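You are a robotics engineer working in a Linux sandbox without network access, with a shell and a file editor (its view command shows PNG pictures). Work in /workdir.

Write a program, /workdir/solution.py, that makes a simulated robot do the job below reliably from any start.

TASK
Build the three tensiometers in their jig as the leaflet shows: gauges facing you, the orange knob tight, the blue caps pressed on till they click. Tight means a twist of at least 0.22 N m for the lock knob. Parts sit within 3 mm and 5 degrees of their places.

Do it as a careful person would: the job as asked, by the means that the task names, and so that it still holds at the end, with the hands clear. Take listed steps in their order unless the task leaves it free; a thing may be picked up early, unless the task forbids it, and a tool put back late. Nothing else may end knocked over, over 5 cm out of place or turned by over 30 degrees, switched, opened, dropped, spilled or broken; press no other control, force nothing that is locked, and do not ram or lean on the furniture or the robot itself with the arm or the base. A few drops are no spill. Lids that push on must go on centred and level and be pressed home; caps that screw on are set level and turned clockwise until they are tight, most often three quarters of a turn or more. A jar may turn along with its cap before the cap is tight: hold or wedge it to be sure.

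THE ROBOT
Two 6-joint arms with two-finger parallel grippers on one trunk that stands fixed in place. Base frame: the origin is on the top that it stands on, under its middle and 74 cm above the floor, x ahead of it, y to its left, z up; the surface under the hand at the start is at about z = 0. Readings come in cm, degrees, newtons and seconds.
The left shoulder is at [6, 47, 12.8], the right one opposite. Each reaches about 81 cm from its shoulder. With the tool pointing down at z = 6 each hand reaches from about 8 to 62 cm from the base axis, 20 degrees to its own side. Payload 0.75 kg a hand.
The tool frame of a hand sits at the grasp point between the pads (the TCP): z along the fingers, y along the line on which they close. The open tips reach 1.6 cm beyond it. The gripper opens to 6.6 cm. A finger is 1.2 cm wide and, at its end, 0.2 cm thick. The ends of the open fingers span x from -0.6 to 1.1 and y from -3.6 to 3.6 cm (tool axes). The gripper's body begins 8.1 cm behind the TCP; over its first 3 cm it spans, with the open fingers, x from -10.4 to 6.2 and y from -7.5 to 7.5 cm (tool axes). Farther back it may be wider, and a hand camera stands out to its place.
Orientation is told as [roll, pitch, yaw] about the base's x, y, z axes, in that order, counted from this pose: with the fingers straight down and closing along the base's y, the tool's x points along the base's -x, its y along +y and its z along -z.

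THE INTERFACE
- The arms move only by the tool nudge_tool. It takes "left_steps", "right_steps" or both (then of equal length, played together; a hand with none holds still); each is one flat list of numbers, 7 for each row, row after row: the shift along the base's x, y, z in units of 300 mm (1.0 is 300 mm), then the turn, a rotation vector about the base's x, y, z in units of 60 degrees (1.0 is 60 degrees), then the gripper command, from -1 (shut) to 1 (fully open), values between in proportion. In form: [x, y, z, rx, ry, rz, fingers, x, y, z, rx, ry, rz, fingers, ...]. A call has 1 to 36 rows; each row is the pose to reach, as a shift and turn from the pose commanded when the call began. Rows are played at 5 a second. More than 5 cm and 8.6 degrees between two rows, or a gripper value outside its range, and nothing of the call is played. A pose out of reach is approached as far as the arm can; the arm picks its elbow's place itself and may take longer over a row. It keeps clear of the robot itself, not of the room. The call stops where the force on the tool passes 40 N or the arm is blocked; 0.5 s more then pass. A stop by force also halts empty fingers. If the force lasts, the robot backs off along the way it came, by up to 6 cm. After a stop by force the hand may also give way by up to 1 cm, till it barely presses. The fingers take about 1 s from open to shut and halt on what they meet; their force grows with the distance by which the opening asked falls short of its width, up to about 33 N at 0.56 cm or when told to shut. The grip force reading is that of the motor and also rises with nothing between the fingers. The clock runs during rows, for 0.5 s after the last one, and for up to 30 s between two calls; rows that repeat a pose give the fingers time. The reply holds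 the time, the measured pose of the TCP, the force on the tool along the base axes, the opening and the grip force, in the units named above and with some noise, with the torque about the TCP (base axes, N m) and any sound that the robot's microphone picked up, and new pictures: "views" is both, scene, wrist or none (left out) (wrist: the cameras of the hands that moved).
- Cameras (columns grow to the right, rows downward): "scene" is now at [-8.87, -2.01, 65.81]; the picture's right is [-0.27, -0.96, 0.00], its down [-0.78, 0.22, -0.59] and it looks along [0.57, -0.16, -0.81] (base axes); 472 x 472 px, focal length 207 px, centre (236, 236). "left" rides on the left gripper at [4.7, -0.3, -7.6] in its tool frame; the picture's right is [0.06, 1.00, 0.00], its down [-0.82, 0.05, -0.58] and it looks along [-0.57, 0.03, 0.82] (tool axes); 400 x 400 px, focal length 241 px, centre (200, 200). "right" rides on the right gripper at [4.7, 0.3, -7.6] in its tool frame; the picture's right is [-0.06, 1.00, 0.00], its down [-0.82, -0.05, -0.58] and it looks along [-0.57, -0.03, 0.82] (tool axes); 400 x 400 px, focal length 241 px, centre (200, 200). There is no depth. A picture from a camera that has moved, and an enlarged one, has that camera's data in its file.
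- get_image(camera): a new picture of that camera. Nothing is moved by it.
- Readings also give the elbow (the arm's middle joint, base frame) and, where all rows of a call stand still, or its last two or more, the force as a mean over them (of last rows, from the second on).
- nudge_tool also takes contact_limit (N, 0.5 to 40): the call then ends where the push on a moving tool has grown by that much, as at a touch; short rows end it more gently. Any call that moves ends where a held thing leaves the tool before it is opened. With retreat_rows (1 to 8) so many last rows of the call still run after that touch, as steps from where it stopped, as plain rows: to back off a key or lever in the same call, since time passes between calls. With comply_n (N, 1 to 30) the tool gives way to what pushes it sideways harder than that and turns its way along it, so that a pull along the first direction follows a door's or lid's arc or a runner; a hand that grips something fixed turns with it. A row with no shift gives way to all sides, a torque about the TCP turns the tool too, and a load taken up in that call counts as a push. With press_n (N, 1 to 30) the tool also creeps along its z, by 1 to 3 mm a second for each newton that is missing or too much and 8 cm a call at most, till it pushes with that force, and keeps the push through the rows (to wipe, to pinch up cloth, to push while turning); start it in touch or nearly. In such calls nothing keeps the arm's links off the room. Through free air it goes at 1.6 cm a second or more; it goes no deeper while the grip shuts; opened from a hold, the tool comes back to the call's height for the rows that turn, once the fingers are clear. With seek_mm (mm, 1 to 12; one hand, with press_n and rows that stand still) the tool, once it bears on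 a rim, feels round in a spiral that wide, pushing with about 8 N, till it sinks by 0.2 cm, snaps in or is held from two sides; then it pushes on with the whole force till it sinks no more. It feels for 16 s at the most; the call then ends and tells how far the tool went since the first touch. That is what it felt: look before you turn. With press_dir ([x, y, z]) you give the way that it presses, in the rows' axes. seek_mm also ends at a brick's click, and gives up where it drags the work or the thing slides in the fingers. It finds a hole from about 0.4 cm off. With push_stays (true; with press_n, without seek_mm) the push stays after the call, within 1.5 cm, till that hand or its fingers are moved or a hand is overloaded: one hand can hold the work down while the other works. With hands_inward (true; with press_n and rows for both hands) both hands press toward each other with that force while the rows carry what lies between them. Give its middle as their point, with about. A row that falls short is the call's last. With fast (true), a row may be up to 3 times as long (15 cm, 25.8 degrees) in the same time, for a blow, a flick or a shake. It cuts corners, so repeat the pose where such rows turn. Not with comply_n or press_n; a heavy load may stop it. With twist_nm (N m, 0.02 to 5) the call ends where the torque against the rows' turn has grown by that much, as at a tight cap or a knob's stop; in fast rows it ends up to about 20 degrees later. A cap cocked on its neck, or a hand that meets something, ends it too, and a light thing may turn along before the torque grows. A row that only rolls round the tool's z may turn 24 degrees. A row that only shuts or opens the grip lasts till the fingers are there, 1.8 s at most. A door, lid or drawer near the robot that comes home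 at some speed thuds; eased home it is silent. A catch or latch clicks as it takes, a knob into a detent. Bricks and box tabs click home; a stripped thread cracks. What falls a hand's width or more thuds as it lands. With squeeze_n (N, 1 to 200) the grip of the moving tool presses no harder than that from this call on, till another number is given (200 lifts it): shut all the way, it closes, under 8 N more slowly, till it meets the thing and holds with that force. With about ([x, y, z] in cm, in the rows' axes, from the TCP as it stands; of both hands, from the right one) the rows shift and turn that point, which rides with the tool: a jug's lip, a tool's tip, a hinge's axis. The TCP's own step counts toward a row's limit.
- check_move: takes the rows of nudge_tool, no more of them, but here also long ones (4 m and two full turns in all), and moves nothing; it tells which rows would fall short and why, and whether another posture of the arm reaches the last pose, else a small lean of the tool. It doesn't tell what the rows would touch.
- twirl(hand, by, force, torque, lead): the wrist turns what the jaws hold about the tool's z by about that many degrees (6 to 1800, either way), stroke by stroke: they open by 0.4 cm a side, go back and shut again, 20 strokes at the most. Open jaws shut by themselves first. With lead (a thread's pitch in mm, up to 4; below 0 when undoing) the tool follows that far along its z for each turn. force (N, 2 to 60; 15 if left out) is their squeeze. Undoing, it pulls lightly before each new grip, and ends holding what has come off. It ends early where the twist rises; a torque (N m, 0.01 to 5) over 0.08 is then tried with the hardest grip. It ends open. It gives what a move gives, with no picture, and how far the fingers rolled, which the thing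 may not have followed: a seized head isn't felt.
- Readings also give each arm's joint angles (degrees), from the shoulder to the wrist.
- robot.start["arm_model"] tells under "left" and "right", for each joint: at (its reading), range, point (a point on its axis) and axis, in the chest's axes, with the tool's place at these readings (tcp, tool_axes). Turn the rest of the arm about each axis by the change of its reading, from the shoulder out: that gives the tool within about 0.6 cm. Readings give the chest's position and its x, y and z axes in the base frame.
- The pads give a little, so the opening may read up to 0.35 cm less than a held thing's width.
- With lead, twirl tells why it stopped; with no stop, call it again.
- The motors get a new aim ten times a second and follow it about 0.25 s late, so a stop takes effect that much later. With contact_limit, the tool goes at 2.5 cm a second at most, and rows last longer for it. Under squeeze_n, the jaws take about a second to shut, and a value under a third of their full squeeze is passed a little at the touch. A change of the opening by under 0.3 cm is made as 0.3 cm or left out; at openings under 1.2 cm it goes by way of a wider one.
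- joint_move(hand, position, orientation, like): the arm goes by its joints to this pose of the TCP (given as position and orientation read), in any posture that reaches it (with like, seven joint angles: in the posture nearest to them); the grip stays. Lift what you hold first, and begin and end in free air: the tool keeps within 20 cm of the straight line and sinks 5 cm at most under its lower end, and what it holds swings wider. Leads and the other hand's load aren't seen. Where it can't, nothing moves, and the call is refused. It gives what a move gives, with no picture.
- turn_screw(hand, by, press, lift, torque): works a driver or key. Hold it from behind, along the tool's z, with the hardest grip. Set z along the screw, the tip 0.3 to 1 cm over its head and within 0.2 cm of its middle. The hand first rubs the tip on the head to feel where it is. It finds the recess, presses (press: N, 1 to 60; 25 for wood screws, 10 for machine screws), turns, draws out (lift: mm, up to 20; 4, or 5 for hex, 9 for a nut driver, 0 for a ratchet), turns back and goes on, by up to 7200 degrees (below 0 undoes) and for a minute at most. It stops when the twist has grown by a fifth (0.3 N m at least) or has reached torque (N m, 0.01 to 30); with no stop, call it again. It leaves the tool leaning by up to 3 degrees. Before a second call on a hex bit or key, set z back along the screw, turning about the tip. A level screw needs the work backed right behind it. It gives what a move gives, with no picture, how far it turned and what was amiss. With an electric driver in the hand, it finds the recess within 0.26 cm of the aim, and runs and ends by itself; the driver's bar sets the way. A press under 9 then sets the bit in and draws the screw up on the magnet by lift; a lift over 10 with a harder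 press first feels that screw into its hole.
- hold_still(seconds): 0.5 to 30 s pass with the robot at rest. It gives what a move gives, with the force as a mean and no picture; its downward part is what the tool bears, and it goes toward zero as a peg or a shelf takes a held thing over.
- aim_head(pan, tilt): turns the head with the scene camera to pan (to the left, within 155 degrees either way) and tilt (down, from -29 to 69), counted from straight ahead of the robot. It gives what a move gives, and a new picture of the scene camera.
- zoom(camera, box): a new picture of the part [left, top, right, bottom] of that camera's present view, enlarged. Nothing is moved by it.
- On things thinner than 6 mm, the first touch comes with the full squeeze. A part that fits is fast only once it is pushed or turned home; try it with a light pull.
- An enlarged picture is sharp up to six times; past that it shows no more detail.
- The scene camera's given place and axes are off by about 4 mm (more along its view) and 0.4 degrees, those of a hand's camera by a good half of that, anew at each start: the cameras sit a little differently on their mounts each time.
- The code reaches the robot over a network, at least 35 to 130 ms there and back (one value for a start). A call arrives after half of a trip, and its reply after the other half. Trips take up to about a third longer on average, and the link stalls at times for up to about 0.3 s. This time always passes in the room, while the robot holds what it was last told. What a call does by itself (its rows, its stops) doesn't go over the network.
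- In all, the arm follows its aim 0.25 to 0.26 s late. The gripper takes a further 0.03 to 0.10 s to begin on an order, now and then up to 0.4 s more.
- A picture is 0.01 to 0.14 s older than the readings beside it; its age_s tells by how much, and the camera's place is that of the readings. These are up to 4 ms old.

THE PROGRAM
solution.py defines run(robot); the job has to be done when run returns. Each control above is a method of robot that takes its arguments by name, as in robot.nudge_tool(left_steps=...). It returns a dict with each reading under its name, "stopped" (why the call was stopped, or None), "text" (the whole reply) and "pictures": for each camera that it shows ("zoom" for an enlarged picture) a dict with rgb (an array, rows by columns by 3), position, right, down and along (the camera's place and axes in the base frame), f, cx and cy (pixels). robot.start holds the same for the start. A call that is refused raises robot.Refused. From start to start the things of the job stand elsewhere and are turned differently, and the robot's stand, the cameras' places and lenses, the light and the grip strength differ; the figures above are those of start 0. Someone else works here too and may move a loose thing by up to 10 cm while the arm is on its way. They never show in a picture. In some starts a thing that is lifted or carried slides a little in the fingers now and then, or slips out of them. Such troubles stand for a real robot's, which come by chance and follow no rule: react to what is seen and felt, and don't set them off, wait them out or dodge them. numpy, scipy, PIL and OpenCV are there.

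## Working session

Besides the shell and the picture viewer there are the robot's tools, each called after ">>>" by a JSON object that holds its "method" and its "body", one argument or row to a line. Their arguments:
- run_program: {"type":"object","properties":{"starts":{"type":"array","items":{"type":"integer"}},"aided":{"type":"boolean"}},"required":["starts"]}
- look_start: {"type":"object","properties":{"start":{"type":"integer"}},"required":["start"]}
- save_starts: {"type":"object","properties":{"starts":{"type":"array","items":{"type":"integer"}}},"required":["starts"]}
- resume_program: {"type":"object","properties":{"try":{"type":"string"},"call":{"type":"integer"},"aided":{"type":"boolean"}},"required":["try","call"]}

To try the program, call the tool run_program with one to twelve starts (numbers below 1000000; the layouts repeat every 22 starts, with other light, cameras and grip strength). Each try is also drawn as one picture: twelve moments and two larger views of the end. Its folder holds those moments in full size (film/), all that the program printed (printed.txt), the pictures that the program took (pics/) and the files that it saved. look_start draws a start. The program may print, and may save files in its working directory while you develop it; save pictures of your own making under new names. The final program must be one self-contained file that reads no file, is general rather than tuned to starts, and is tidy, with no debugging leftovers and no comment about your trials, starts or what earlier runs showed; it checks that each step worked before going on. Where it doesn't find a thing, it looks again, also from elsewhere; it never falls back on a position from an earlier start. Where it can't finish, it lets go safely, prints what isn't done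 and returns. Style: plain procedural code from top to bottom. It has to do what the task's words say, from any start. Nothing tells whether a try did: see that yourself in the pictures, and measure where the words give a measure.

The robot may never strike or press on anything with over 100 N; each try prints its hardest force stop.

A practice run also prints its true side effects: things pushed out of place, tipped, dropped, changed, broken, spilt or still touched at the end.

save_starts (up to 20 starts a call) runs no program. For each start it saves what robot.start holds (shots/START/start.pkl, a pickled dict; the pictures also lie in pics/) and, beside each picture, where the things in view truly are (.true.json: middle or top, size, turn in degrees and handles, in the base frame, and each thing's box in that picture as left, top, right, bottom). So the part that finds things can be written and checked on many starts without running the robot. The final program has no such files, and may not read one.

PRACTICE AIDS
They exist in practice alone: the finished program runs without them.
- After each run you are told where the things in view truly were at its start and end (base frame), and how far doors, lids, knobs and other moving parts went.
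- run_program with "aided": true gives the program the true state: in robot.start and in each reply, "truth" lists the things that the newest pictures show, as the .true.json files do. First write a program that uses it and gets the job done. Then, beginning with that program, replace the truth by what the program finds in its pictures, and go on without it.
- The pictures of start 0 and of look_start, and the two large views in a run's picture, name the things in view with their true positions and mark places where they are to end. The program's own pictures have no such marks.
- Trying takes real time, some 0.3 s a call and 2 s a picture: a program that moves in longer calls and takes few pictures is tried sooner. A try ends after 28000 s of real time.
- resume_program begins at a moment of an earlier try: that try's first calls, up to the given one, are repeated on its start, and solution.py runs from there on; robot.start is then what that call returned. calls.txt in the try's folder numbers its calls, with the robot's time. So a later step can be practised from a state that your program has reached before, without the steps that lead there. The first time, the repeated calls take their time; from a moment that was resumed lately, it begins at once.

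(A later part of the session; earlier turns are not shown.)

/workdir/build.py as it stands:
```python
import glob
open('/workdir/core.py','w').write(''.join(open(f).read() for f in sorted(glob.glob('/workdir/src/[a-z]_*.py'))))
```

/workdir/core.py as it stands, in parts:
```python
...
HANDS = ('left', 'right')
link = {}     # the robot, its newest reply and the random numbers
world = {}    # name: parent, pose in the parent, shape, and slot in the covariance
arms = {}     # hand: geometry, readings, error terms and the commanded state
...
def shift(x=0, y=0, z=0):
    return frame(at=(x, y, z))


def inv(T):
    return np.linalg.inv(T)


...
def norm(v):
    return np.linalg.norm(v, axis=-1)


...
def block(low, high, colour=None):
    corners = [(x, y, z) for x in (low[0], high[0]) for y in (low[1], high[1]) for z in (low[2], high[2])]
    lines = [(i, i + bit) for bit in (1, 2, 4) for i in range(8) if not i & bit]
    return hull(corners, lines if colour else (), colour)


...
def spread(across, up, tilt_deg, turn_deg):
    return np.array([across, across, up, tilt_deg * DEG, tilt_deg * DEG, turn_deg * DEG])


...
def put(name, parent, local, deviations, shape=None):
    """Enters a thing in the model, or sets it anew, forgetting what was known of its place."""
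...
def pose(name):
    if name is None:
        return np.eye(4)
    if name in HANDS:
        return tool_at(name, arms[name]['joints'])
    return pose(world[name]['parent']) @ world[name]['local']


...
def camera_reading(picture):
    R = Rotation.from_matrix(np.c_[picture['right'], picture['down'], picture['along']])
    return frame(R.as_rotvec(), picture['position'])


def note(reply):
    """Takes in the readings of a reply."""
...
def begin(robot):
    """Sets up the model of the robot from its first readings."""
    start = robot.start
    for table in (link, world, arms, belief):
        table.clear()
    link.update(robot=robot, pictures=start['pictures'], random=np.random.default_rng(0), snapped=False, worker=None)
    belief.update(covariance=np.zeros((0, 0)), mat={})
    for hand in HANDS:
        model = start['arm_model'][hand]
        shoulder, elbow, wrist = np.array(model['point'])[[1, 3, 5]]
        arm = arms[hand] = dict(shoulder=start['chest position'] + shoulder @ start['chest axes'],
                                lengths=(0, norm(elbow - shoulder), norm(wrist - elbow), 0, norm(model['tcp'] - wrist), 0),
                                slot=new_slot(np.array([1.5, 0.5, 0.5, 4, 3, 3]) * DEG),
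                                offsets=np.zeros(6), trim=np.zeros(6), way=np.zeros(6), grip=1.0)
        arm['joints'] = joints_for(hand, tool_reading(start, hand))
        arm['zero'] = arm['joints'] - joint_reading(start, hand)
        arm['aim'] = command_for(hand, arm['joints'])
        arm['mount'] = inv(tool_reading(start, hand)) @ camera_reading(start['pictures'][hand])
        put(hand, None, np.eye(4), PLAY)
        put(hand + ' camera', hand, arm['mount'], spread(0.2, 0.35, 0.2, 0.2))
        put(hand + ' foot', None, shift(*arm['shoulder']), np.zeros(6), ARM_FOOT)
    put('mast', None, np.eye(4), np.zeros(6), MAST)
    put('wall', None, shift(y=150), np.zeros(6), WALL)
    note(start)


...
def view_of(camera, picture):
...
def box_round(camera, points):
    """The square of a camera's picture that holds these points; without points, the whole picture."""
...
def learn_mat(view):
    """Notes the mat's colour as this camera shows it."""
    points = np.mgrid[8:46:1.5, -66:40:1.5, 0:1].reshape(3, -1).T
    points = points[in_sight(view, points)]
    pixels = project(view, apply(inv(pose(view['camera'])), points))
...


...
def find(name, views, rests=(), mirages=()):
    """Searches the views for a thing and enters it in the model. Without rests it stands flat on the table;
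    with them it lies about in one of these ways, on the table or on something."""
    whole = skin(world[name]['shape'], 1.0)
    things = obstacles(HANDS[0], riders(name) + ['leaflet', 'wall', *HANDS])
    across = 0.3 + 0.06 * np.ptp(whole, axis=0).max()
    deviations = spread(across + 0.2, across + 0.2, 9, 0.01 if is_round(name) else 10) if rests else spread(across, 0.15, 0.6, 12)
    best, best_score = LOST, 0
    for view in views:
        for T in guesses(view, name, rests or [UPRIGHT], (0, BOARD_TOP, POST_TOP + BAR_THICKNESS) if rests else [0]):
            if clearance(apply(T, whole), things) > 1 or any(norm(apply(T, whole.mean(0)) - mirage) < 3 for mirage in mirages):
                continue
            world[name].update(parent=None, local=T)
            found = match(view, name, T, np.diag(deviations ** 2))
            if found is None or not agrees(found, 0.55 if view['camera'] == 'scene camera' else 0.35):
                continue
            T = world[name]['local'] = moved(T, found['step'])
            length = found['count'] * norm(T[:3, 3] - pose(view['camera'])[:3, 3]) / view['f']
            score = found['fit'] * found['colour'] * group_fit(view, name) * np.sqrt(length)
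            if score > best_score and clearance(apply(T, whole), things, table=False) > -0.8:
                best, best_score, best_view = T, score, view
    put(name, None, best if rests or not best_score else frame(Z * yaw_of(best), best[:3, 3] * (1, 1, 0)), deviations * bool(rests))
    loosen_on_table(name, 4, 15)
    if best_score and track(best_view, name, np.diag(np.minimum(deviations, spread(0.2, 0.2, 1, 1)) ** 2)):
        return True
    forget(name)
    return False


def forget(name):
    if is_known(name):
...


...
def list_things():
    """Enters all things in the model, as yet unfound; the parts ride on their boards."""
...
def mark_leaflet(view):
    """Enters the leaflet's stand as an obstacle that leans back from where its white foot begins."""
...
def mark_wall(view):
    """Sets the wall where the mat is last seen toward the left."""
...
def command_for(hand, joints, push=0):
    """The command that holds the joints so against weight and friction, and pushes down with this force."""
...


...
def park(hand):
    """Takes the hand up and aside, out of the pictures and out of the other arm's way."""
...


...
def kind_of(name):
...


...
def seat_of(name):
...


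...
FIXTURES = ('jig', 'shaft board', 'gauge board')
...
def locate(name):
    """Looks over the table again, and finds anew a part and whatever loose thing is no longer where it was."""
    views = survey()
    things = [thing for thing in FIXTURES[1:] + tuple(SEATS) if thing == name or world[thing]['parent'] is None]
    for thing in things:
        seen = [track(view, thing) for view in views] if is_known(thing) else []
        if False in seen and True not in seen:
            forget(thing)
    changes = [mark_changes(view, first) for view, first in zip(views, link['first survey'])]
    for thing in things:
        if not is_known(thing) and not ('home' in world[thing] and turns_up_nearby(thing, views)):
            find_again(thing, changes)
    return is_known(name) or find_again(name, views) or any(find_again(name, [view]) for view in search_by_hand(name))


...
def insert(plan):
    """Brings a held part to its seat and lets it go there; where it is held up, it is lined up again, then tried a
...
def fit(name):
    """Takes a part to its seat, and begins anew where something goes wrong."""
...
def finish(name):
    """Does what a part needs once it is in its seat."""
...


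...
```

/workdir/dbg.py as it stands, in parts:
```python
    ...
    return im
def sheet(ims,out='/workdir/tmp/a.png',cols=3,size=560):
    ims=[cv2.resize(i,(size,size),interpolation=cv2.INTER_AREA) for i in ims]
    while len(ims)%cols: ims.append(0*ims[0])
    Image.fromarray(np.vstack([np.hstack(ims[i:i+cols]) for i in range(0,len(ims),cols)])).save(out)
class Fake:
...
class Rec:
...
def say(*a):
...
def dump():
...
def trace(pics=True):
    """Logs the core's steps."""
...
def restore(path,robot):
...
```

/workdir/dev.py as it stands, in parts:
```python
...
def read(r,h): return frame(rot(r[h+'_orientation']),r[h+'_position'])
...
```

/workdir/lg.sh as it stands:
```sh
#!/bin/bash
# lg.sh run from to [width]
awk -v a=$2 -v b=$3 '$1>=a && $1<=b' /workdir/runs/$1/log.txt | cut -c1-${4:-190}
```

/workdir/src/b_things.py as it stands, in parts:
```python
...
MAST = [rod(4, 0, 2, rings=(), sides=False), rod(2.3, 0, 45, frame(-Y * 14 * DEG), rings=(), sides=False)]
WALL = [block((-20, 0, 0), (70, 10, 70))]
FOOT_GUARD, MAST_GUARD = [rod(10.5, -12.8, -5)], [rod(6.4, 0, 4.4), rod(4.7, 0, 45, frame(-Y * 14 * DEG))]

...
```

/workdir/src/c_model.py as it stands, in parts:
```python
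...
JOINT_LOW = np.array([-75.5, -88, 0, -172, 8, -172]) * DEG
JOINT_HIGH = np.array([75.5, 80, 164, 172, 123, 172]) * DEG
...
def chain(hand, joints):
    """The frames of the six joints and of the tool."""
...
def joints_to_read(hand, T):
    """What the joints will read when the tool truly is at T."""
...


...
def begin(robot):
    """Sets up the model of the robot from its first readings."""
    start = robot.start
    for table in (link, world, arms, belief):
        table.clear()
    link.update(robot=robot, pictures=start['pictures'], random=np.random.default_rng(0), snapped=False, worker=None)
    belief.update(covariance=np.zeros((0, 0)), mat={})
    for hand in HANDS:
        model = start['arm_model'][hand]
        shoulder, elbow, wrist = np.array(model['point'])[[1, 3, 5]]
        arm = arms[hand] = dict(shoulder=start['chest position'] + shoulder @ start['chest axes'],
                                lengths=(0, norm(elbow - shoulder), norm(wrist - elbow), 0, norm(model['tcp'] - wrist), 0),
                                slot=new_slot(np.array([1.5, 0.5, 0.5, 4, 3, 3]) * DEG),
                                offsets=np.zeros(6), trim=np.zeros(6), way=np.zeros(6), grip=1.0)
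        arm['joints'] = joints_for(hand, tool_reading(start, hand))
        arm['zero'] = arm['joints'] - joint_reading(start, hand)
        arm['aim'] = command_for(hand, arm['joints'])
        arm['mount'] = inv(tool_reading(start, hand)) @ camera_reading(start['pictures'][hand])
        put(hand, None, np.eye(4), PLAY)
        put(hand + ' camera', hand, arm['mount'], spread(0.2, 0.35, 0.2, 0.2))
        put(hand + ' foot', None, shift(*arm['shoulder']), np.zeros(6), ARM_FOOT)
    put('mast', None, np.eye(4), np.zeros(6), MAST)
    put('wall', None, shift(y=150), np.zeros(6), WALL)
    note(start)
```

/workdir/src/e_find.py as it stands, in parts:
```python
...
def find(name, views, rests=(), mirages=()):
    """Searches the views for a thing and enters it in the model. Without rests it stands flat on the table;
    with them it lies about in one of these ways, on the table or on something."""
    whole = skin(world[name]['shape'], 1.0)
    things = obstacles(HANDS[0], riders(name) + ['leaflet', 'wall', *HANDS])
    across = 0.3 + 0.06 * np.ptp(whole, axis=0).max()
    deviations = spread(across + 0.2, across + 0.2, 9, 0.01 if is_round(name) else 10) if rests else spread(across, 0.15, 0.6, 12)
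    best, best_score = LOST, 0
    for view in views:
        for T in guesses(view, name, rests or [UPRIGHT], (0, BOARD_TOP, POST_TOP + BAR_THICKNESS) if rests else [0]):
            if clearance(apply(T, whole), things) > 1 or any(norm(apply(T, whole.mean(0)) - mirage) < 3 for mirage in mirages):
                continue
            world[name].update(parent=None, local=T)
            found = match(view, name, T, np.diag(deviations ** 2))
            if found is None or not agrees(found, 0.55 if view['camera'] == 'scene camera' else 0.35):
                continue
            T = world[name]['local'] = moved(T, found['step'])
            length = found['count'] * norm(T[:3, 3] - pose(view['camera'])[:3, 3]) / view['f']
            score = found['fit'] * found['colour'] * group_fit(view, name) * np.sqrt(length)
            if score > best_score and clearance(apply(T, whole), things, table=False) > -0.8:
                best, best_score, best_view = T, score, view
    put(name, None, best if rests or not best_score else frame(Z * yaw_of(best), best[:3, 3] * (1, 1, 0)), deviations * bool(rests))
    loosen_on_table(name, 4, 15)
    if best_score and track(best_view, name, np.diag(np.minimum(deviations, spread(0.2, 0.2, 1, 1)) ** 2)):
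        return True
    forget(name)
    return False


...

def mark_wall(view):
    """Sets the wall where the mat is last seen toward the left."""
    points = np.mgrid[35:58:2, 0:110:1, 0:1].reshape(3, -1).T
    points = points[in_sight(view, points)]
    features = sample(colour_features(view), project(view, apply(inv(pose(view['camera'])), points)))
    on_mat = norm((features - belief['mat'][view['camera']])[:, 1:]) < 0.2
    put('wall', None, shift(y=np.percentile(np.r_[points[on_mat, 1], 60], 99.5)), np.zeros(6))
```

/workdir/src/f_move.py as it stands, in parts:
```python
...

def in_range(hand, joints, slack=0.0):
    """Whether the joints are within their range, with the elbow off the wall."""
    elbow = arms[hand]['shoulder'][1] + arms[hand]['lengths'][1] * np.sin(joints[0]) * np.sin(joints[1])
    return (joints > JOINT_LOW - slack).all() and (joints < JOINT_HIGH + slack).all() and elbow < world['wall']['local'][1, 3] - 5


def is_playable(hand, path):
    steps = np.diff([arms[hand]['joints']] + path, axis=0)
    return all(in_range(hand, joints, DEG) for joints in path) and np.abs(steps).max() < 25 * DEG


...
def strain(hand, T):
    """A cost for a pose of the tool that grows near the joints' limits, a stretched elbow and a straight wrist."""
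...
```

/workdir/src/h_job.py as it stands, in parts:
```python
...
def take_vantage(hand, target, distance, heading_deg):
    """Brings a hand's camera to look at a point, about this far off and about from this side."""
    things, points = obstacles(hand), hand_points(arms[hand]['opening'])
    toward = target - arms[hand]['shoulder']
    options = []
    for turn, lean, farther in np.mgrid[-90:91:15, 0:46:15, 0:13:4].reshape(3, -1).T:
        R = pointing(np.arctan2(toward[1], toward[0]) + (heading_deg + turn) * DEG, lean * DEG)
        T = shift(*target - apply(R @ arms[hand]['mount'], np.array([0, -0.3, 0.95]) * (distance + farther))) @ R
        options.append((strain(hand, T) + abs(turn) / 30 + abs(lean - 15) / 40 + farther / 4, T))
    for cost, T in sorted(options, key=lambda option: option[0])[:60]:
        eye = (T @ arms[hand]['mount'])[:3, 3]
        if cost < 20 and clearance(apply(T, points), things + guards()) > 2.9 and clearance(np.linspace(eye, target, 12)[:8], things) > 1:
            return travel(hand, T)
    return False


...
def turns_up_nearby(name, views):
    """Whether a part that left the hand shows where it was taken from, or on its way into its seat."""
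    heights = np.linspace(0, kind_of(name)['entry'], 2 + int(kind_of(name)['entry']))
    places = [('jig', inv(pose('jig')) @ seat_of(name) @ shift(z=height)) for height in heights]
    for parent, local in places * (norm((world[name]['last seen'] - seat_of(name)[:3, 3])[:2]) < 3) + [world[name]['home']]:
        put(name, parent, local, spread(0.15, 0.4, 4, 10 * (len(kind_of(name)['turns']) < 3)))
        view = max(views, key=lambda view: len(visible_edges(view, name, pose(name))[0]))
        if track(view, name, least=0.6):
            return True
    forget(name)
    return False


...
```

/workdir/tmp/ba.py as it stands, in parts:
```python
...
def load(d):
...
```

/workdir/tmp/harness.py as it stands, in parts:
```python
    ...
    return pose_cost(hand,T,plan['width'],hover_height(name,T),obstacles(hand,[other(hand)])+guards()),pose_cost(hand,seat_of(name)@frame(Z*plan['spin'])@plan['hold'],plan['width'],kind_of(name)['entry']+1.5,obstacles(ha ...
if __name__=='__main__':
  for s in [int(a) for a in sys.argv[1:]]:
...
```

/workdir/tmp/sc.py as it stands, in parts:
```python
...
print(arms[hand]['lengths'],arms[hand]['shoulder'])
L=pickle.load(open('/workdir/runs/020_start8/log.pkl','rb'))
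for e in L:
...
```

```bash
cd /workdir && cat > tmp/tfind.py <<'EOF'
import sys,time,json,os; sys.path.insert(0,'/workdir')
from dbg import *
from core import *
import core
def pic(path):
    d=json.load(open(path[:-4]+'.json')); d['rgb']=np.array(Image.open(path).convert('RGB')); return d
def setup(d):
    L=pickle.load(open(d+'/log.pkl','rb')); st=dict(L[0]['r']); st['pictures']={k:pic(f'{d}/pics/000_{k}.png') for k in('left','right','scene')}
    begin(Fake(st)); first=next(i for i,e in enumerate(L) if e['call']=='zoom')
    for e in L[1:first]: note(e['r'])
    P=[pic(f) for f in sorted(glob.glob(d+'/pics/*_zoom.png'))[:4]]
    put('scene camera',None,camera_reading(P[0]),spread(.3,.55,.4,.4))
    V=[view_of('scene',p) for p in P]; whole=min(V,key=lambda v:v['f']); V=[v for v in V if v is not whole]
    learn_mat(whole); list_things(); return V,whole
if __name__=='__main__':
  for d in sys.argv[1:]:
    V,whole=setup(d); t=time.time()
    ok=[find(n,V) for n in FIXTURES+('bar','knob','cap 0','cap 1','cap 2')]
    mark_leaflet(whole); mark_wall(whole)
    print(d[5:],'%.0fs'%(time.time()-t),all(ok) or ok,'jig',pose('jig')[:2,3].round(1),'wall %.0f'%pose('wall')[1,3],'caps',*[pose(f'cap {i}')[:2,3].round(1) for i in range(3)],flush=True)
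EOF
export OMP_NUM_THREADS=1; (python3 tmp/tfind.py runs/024_start* runs/027_start* > tmp/h1.txt 2>&1 & python3 tmp/tfind.py runs/026_start* runs/020_start[3478] > tmp/h2.txt 2>&1; wait); cat tmp/h1.txt tmp/h2.txt | cut -c1-200
```

```text
024_start10 11s [False, True, True, True, True, True, True, False] jig [0. 0.] wall 42 caps [13.1 -6. ] [ 3.8 -2.3] [0. 0.]
024_start11 12s [False, True, True, False, True, False, False, False] jig [0. 0.] wall 42 caps [0. 0.] [0. 0.] [0. 0.]
024_start12 8s [False, True, False, False, False, True, True, True] jig [0. 0.] wall 42 caps [ 17.5 -10.8] [ 18.8 -18.2] [ 20.1 -25.6]
024_start13 12s [False, False, True, True, True, True, True, False] jig [0. 0.] wall 42 caps [ 23.2 -19.2] [ 20.8 -26.3] [0. 0.]
024_start15 12s [True, True, True, False, True, True, True, True] jig [ 49.5 -77. ] wall 42 caps [17.9 -6.5] [ 15.2 -13.4] [ 12.6 -20.4]
024_start18 16s [False, True, True, False, True, False, True, False] jig [0. 0.] wall 42 caps [0. 0.] [-4.3 -3. ] [0. 0.]
024_start21 15s [False, True, True, False, True, True, True, True] jig [0. 0.] wall 41 caps [ 24.2 -21.5] [ 22.8 -16.1] [ 12.8 -30.7]
024_start9 12s [False, True, True, False, True, False, False, False] jig [0. 0.] wall 42 caps [0. 0.] [0. 0.] [0. 0.]
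027_start24 19s True jig [ 30.3 -11.8] wall 51 caps [ 19.6 -40.3] [ 22.2 -32. ] [ 30.9 -36.1]
027_start42 20s True jig [ 30.5 -22. ] wall 62 caps [ 29.  -43.9] [ 20.3 -45.7] [ 11.6 -34.4]
026_start23 9s [False, True, True, False, True, True, True, True] jig [0. 0.] wall 42 caps [14.5 -6.2] [ 16.2 -13.5] [ 17.9 -20.8]
026_start24 12s [False, True, True, False, True, True, False, False] jig [0. 0.] wall 42 caps [ 19.9 -17.9] [0. 0.] [0. 0.]
026_start26 8s [False, False, False, True, True, True, True, True] jig [0. 0.] wall 42 caps [ 24.8 -24.7] [ 25.1 -32.1] [ 24.4 -17.3]
026_start27 7s [False, False, True, False, True, True, True, False] jig [0. 0.] wall 42 caps [ 17.1 -11.2] [ 15.4 -18.5] [0. 0.]
026_start30 9s [False, False, False, True, True, True, True, True] jig [0. 0.] wall 41 caps [ 23.  -27.4] [ 23.1 -19.9] [ 23.  -34.8]
026_start36 11s [False, True, True, False, True, True, True, True] jig [0. 0.] wall 41 caps [20.8 -9.9] [ 20.7 -17.3] [20.8 -2.4]
026_start38 11s [False, True, True, False, True, True, True, True] jig [0. 0.] wall 42 caps [ 20.5 -18.5] [20.  -3.6] [ 20.3 -10.9]
026_start39 7s [False, False, True, False, True, True, True, True] jig [0. 0.] wall 42 caps [19.3 -7.7] [19.  -0.2] [ 19.6 -15.2]
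026_start41 18s [False, True, True, True, True, True, False, False] jig [0. 0.] wall 42 caps [ 50.  -59.7] [0. 0.] [0. 0.]
026_start42 10s [False, True, True, False, True, True, True, True] jig [0. 0.] wall 42 caps [ 19.5 -20.2] [ 19.9 -27.6] [ 19.1 -12.6]
020_start3 7s [False, False, True, False, True, True, True, True] jig [0. 0.] wall 42 caps [17.1 -7.9] [ 17.2 -22.8] [ 17.1 -15.4]
020_start4 14s [False, True, True, True, True, False, False, False] jig [0. 0.] wall 41 caps [0. 0.] [0. 0.] [0. 0.]
020_start7 12s [False, False, True, True, True, False, False, False] jig [0. 0.] wall 42 caps [0. 0.] [0. 0.] [0. 0.]
020_start8 8s [False, False, False, True, True, True, True, True] jig [0. 0.] wall 42 caps [ 23.  -27.7] [ 22.9 -20.2] [ 23.  -35.2]
```

```bash
cd /workdir && python3 - <<'EOF'
p='src/e_find.py'; s=open(p).read()
s=s[:s.index("\n\ndef mark_wall")]
s=s.replace("['leaflet', 'wall', *HANDS]","['leaflet', *HANDS]")
open(p,'w').write(s)
p='src/b_things.py'; s=open(p).read()
s=s.replace("WALL = [block((-20, 0, 0), (70, 10, 70))]\n","")
open(p,'w').write(s)
p='src/c_model.py'; s=open(p).read()
s=s.replace("    put('wall', None, shift(y=150), np.zeros(6), WALL)\n","")
open(p,'w').write(s)
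p='src/f_move.py'; s=open(p).read()
old=s[s.index("def in_range("):s.index("def is_playable")]
s=s.replace(old,'''def in_range(joints, slack=0.0):
    return (joints > JOINT_LOW - slack).all() and (joints < JOINT_HIGH + slack).all()


''')
s=s.replace("in_range(hand, ","in_range(")
open(p,'w').write(s)
p='src/h_job.py'; s=open(p).read()
s=s.replace("    mark_wall(whole)\n","")
s=s.replace('''    """Brings a hand's camera to look at a point, about this far off and about from this side."""''','''    """Brings a hand's camera to look at a point, about this far off and about from this side.
    The elbow stays over the table, for a wall may stand at its left end."""''')
s=s.replace('''        options.append((strain(hand, T) + abs(turn) / 30 + abs(lean - 15) / 40 + farther / 4, T))
''','''        if chain(hand, joints_to_read(hand, T))[2][1, 3] < arms['left']['shoulder'][1] + 4:
            options.append((strain(hand, T) + abs(turn) / 30 + abs(lean - 15) / 40 + farther / 4, T))
''')
open(p,'w').write(s)
p='tmp/tfind.py'; s=open(p).read()
s=s.replace("    V=[view_of('scene',p) for p in P]; whole","    if P[3]['position']!=P[0]['position']: P[3]=pic(sorted(glob.glob(d+'/pics/*_scene.png'))[1])\n    V=[view_of('scene',p) for p in P]; whole")
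s=s.replace("; mark_wall(whole)","").replace("'wall %.0f'%pose('wall')[1,3],","")
open(p,'w').write(s)
EOF
python3 build.py; export OMP_NUM_THREADS=1; (python3 tmp/tfind.py runs/024_start* runs/020_start[3478] > tmp/h1.txt 2>&1 & python3 tmp/tfind.py runs/026_start*  runs/020_start[126] > tmp/h2.txt 2>&1; wait); cat tmp/h1.txt tmp/h2.txt | cut -c1-200
```

```text
024_start10 23s True jig [26.1 -6.8] caps [ 20.6 -31.5] [ 20.3 -24.8] [ 15.8 -24.9]
024_start11 20s True jig [ 31.1 -12. ] caps [ 16.5 -32.1] [ 24.1 -32.2] [ 29.1 -39.9]
024_start12 19s True jig [ 30.6 -16.9] caps [ 20.6 -38.1] [ 30.9 -36.3] [ 15.6 -37.5]
024_start13 24s True jig [ 35.4 -27.4] caps [ 31.3 -46.2] [ 24.1 -52.8] [ 17.5 -54.3]
024_start15 22s True jig [ 30.4 -11.4] caps [ 17.3 -32.8] [ 21.6 -37.8] [  9.9 -32.9]
024_start18 24s True jig [25.8 -7.5] caps [ 15.8 -33.2] [ 15.1 -28.1] [  3.4 -31.4]
024_start21 25s True jig [30.4 -1.5] caps [ 24.1 -21.5] [ 22.7 -16.1] [ 12.7 -30.6]
024_start9 18s True jig [ 30.7 -22.4] caps [ 18.3 -57.5] [  8.5 -35.4] [ 13.  -36.9]
020_start3 21s True jig [ 30.9 -12.2] caps [ 25.8 -40.7] [ 19.3 -35.4] [ 27.7 -33.5]
020_start4 24s True jig [ 35.2 -26.7] caps [ 26.4 -52. ] [ 21.3 -51.1] [ 27.1 -47.5]
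020_start7 23s True jig [ 35.2 -27. ] caps [ 22.8 -50.4] [ 27.9 -48.6] [ 16.3 -36.7]
020_start8 26s True jig [ 35.6 -26.8] caps [ 28.7 -51.8] [ 27.  -46.4] [ 21.9 -47. ]
026_start23 20s True jig [ 30.4 -12.3] caps [ 21.8 -32.5] [ 16.8 -33.8] [ 21.1 -43.1]
026_start24 21s True jig [ 30.3 -11.9] caps [ 30.9 -36.1] [ 22.2 -32.1] [ 19.6 -40.3]
026_start26 25s True jig [ 35.6 -27.1] caps [ 26.9 -52.4] [ 21.8 -51.5] [ 27.6 -47.9]
026_start27 19s True jig [ 30.6 -11.4] caps [ 17.5 -34.3] [ 26.7 -36.9] [ 11.3 -34.6]
026_start30 22s True jig [ 35.7 -27. ] caps [ 28.5 -52. ] [ 26.8 -46.5] [ 21.8 -47.1]
026_start36 19s True jig [ 29.9 -11.5] caps [ 20.3 -30.3] [ 20.1 -38.5] [ 25.2 -35.6]
026_start38 21s True jig [ 30.4 -11.7] caps [ 10.8 -22.4] [ 23.6 -47.4] [ 10.8 -31.2]
026_start39 20s True jig [ 30.2 -11.7] caps [ 20.9 -37.5] [ 15.5 -28.1] [  9.  -26.7]
026_start41 22s True jig [25.9 -6.4] caps [ 14.1 -32.8] [ 25.6 -32.7] [ 11.7 -28. ]
026_start42 19s True jig [ 30.4 -22. ] caps [ 20.2 -45.7] [ 28.9 -43.9] [ 11.6 -34.5]
020_start1 21s True jig [ 30.7 -12.1] caps [ 16.9 -33.5] [ 21.2 -42.8] [ 21.9 -32.2]
020_start2 21s True jig [ 30.5 -12.2] caps [ 30.8 -36.4] [ 22.2 -32.3] [ 19.5 -40.6]
020_start6 20s True jig [30. -2.] caps [ 13.8 -22.5] [ 15.6 -30. ] [  9.1 -19.5]
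```

```bash
cd /workdir && cat >> dbg.py <<'EOF'
def pic(path):
    import json
    d=json.load(open(path[:-4]+'.json')); d['rgb']=np.array(Image.open(path).convert('RGB')); return d
def go_on(first,last=None):
    names=list(c.SEATS); names=names[names.index(first):names.index(last or first)+1]
    for name in names:
        if not any(c.fit(name) and c.finish(name) for _ in range(2)): say('GAVE UP',name); break
    for h in c.HANDS: c.park(h)
EOF
cat > solution.py <<'EOF'
import sys; sys.path.insert(0, '/workdir')
import dbg, core as c
dbg.trace()
from dbg import *
from core import *
def run(robot):
    try:
        restore('/workdir/runs/026_start24/cp_head_1.pkl', Rec(robot)); CNT[0]=477
        note(robot.start)
        link['boxes'] = [box_round('scene', block((3, y - 21, 0), (47, y + 21, 8))['corners']) for y in (17, -17, -50)]
        link['first survey']=[view_of('scene',pic(f)) for f in sorted(glob.glob('/workdir/runs/026_start24/pics/*_zoom.png'))[:3]]
        say([ (v['f'],v['centre']) for v in link['first survey']])
        arms['right']['aim']=command_for('right',arms['right']['joints']); arms['right']['grip']=-1.0
        n='head 1'; world[n]['home']=world[n]['parent'],world[n]['local']
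        put(n,'right',shift(z=3),np.zeros(6)); forget(n)
        go_on(n)
    finally:
        dbg.dump()
EOF
```

```text
(no output)
```

>>> {"method": "resume_program", "body": {
  "try": "026_start24",
  "call": 477
}}

```text
start 24: the program crashed; ended at 901 s after 4 calls; force stops 0; side effects: none; picture: runs/028_start24/film.png
truly, at the start (base frame, cm): porous tip middle [20.3, 25.6, 4.9], turned -177.0 degrees; tensiometer shaft middle [29.0, 19.8, 5.4], turned -177.0 degrees; gauge head middle [40.5, -38.6, 4.4], turned -83.0 degrees; porous tip middle [20.6, 19.4, 4.9], turned -177.0 degrees; tensiometer shaft middle [29.3, 13.6, 6.4], turned -177.0 degrees; gauge head middle [39.6, -45.2, 4.4], turned -106.0 degrees; porous tip middle [20.9, 13.2, 4.9], turned -177.0 degrees; tensiometer shaft middle [28.7, 26.0, 7.4], turned -177.0 degrees; gauge head middle [38.7, -52.4, 4.4], turned -91.0 degrees; steady bar middle [21.0, -10.5, 0.6], turned -96.0 degrees; filler cap middle [22.4, -32.2, 0.9], turned 163.0 degrees; filler cap middle [31.0, -36.2, 0.9], turned 160.0 degrees; filler cap middle [19.8, -40.5, 0.9], turned 162.0 degrees; lock knob middle [24.0, -49.9, 1.1], turned 153.0 degrees; shaft board middle [24.8, 19.6, 1.8], turned -87.0 degrees; gauge board middle [39.4, -45.3, 1.5], turned -97.0 degrees
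truly, at the end (base frame, cm): porous tip middle [30.5, -4.5, 4.9], turned 165.0 degrees; tensiometer shaft middle [30.4, -4.5, 10.4], turned 120.0 degrees; gauge head middle [29.3, -4.5, 15.2], turned -90.0 degrees; porous tip middle [30.5, -12.0, 4.9], turned -88.0 degrees; tensiometer shaft middle [30.5, -12.0, 11.4], turned -105.0 degrees; gauge head middle [45.1, -45.8, 2.0], turned 175.0 degrees; porous tip middle [30.5, -19.5, 4.9], turned 43.0 degrees; tensiometer shaft middle [30.5, -19.5, 12.4], turned 60.0 degrees; gauge head middle [38.5, -52.4, 4.4], turned -91.0 degrees; steady bar middle [30.6, -12.0, 11.1], turned -90.0 degrees; filler cap middle [22.4, -32.2, 0.9], turned 163.0 degrees; filler cap middle [31.0, -36.2, 0.9], turned 160.0 degrees; filler cap middle [19.8, -40.5, 0.9], turned 162.0 degrees; lock knob middle [30.5, -25.5, 12.7], turned -176.0 degrees; gauge board middle [39.1, -45.3, 1.5], turned -97.0 degrees; leaflet middle [57.2, -47.0, 13.3], turned -90.0 degrees
Traceback (most recent call last):
  File "solution.py", line 16, in run
    go_on(n)
    ~~~~~^^^
  File "/workdir/dbg.py", line 121, in go_on
    if not any(c.fit(name) and c.finish(name) for _ in range(2)): say('GAVE UP',name); break
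           ~~~^^^^^^^^^^^^^^^^^^^^^^^^^^^^^^^^^^^^^^^^^^^^^^^^^^
  File "/workdir/dbg.py", line 121, in <genexpr>
    if not any(c.fit(name) and c.finish(name) for _ in range(2)): say('GAVE UP',name); break
               ~~~~~^^^^^^
  File "/workdir/dbg.py", line 93, in fit
    checkpoint(name); r=f0(name); say('FIT',name,r,d6(c.pose(name),c.seat_of(name)),'t',c.link['reply']['t']); return r
                        ~~^^^^^^
  File "/workdir/core.py", line 1537, in fit
    if (attempt or not is_known(name)) and not locate(name) and attempt > 1:
                                               ~~~~~~^^^^^^
  File "/workdir/dbg.py", line 64, in f
    def f(*a,**k): r=f0(*a,**k); after(r,*a,**k); return r
                     ~~^^^^^^^^
  File "/workdir/core.py", line 1315, in locate
    if not is_known(thing) and not ('home' in world[thing] and turns_up_nearby(thing, views)):
                                                               ~~~~~~~~~~~~~~~^^^^^^^^^^^^^^
  File "/workdir/dbg.py", line 64, in f
    def f(*a,**k): r=f0(*a,**k); after(r,*a,**k); return r
                     ~~^^^^^^^^
  File "/workdir/core.py", line 1296, in turns_up_nearby
    for parent, local in places * (norm((world[name]['last seen'] - seat_of(name)[:3, 3])[:2]) < 3) + [world[name]['home']]:
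                         ~~~~~~~^~~~~~~~~~~~~~~~~~~~~~~~~~~~~~~~~~~~~~~~~~~~~~~~~~~~~~~~~~~~~~~~~~~
TypeError: can't multiply sequence by non-int of type 'numpy.bool'
```

```bash
cd /workdir && python3 - <<'EOF'
p='src/h_job.py'; s=open(p).read()
old=s[s.index("    heights = np.linspace(0, kind_of(name)['entry']"):s.index("        put(name, parent, local, spread(0.15, 0.4, 4")]
new='''    places = [world[name]['home']]
    if norm((world[name]['last seen'] - seat_of(name)[:3, 3])[:2]) < 3:
        heights = np.linspace(0, kind_of(name)['entry'], 2 + int(kind_of(name)['entry']))
        places = [('jig', inv(pose('jig')) @ seat_of(name) @ shift(z=height)) for height in heights] + places
    for parent, local in places:
'''
s=s.replace(old,new); open(p,'w').write(s)
EOF
python3 build.py
```

```text
(no output)
```

>>> {"method": "resume_program", "body": {
  "try": "026_start24",
  "call": 477
}}

```text
start 24: the program ran to its end; ended at 1046 s after 47 calls; force stops 0; side effects: none; picture: runs/029_start24/film.png
truly, at the start (base frame, cm): porous tip middle [20.3, 25.6, 4.9], turned -177.0 degrees; tensiometer shaft middle [29.0, 19.8, 5.4], turned -177.0 degrees; gauge head middle [40.5, -38.6, 4.4], turned -83.0 degrees; porous tip middle [20.6, 19.4, 4.9], turned -177.0 degrees; tensiometer shaft middle [29.3, 13.6, 6.4], turned -177.0 degrees; gauge head middle [39.6, -45.2, 4.4], turned -106.0 degrees; porous tip middle [20.9, 13.2, 4.9], turned -177.0 degrees; tensiometer shaft middle [28.7, 26.0, 7.4], turned -177.0 degrees; gauge head middle [38.7, -52.4, 4.4], turned -91.0 degrees; steady bar middle [21.0, -10.5, 0.6], turned -96.0 degrees; filler cap middle [22.4, -32.2, 0.9], turned 163.0 degrees; filler cap middle [31.0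, -36.2, 0.9], turned 160.0 degrees; filler cap middle [19.8, -40.5, 0.9], turned 162.0 degrees; lock knob middle [24.0, -49.9, 1.1], turned 153.0 degrees; shaft board middle [24.8, 19.6, 1.8], turned -87.0 degrees; gauge board middle [39.4, -45.3, 1.5], turned -97.0 degrees
truly, at the end (base frame, cm): porous tip middle [30.5, -4.5, 4.9], turned 165.0 degrees; tensiometer shaft middle [30.4, -4.5, 10.4], turned 120.0 degrees; gauge head middle [29.3, -4.5, 15.2], turned -90.0 degrees; porous tip middle [30.5, -12.0, 4.9], turned -88.0 degrees; tensiometer shaft middle [30.4, -12.0, 11.4], turned -105.0 degrees; gauge head middle [45.0, -45.8, 2.0], turned 177.0 degrees; porous tip middle [30.5, -19.5, 4.9], turned 43.0 degrees; tensiometer shaft middle [30.5, -19.5, 12.4], turned 60.0 degrees; gauge head middle [29.3, -12.0, 17.2], turned -91.0 degrees; steady bar middle [30.6, -12.0, 11.1], turned -90.0 degrees; filler cap middle [22.4, -32.2, 0.9], turned 163.0 degrees; filler cap middle [31.0, -36.2, 0.9], turned 160.0 degrees; filler cap middle [19.8, -40.5, 0.9], turned 162.0 degrees; lock knob middle [30.5, -25.5, 12.7], turned -176.0 degrees; gauge board middle [39.0, -45.3, 1.5], turned -97.0 degrees; leaflet middle [57.2, -47.0, 13.3], turned -90.0 degrees
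```

```bash
cd /workdir && ./lg.sh 029_start24 477 500 200; ls runs/029_start24/pics | grep png | head -12 | tr '\n' ' '; python3 - <<'EOF'
import cv2,numpy as np,glob
F=sorted(glob.glob('/workdir/runs/029_start24/pics/*_zoom.png'))[2:6]
ims=[cv2.resize(cv2.imread(f),(560,560),interpolation=cv2.INTER_AREA) for f in F]
cv2.imwrite('/workdir/tmp/a.png',np.vstack([np.hstack(ims[i:i+2]) for i in range(0,4,2)]))
EOF
```

```text
477 [(508.3, array([475.7, 101.8])), (547.0, array([197.3, 186.1])), (534.3, array([-20.3, 259.6]))]
477 CHECKPOINT head 1 477
478 travel right True t 901.20 q [  0. -19.  97.  -1.  96.  -1.] miss [-0.06  0.35 -0.65]
481 TURNS_UP_NEARBY ['head 1'] False
481 FIND head 1 True [ 26.75 -21.73   5.84] tilt 59 yaw 176 fit 0.71 col 0.98
482 travel right True t 934.30 q [ 46. -19. 127.  -0.  46.  -2.] miss [0.12 0.31 0.22]
482 TAKE_VANTAGE ['right'] True
483 FIND head 1 True [ 48.03 -20.53   1.58] tilt 78 yaw 29 fit 0.81 col 0.92
483 FIND_AGAIN ['head 1'] True
483 LOCATE ['head 1'] True
483 PLAN head 1 right at [ 48.03 -20.53   1.58] tilt 78 (head 119 lean 33 z 2.7) (head 92 lean 45 z 18.3) spin 0 w 5.00
484 fingers right 6.60 6.61 0.00
485 travel right True t 948.50 q [ 48.  49.  58. -32.  89. -66.] miss [ 0.06  0.44 -0.2 ]
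486 look right head 1 NO 0.00,0.00 d0.00 
486 TAKE ['head 1'] False
487 travel right True t 954.60 q [ -1. -19.  97.   1.  97.  -3.] miss [-0.43  0.18 -0.55]
490 TURNS_UP_NEARBY ['head 1'] False
490 FIND head 1 True [30.54 -3.96 12.5 ] tilt 3 yaw 2 fit 0.92 col 1.00
491 travel right True t 989.50 q [60. 20. 65.  1. 85. -3.] miss [ 0.19 -0.3  -0.19]
491 TAKE_VANTAGE ['right'] True
492 FIND head 1 True [25.32 -8.74 15.51] tilt 86 yaw 98 fit 0.44 col 0.96
492 FIND_AGAIN ['head 1'] True
492 LOCATE ['head 1'] True
492 PLAN head 1 right at [ 40.91 -51.63   1.57] tilt 0 (head -14 lean 15 z 5.9) (head -13 lean 15 z 18.9) spin 0 w 3.00
493 fingers right 4.80 4.79 0.00
494 travel right True t 1006.20 q [ -8.   8. 110.  -2.  50.   7.] miss [ 0.53 -0.16 -0.24]
495 look right gauge board + 0.88,0.81 d0.12 | head 1 + 0.79,0.94 d0.03 
496   move r  miss [ 0.19 -0.04 -0.28] 0.4deg push None F [0.6, -0.1, 2.1]  gap 4.79
497 look right gauge board + 0.81,0.82 d0.04 | head 1 + 0.81,0.82 d0.03 
498   move r  miss [ 0.28 -0.   -0.13] 0.4deg push None F [0.2, -1.5, 2.8]  gap 4.79
499   move r  miss [ 0.09 -0.16 -0.06] 0.2deg push None F [5.8, -1.3, 0.1]  gap 4.79
500   move r  miss [ 0.04 -0.01  0.02] 0.4deg push None F [5.2, -1.1, -0.4]  gap 4.79
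531_zoom.png 532_zoom.png 533_zoom.png 535_zoom.png 539_zoom.png 541_zoom.png 542_zoom.png 543_zoom.png 545_zoom.png 549_zoom.png 551_zoom.png 558_zoom.png 
```

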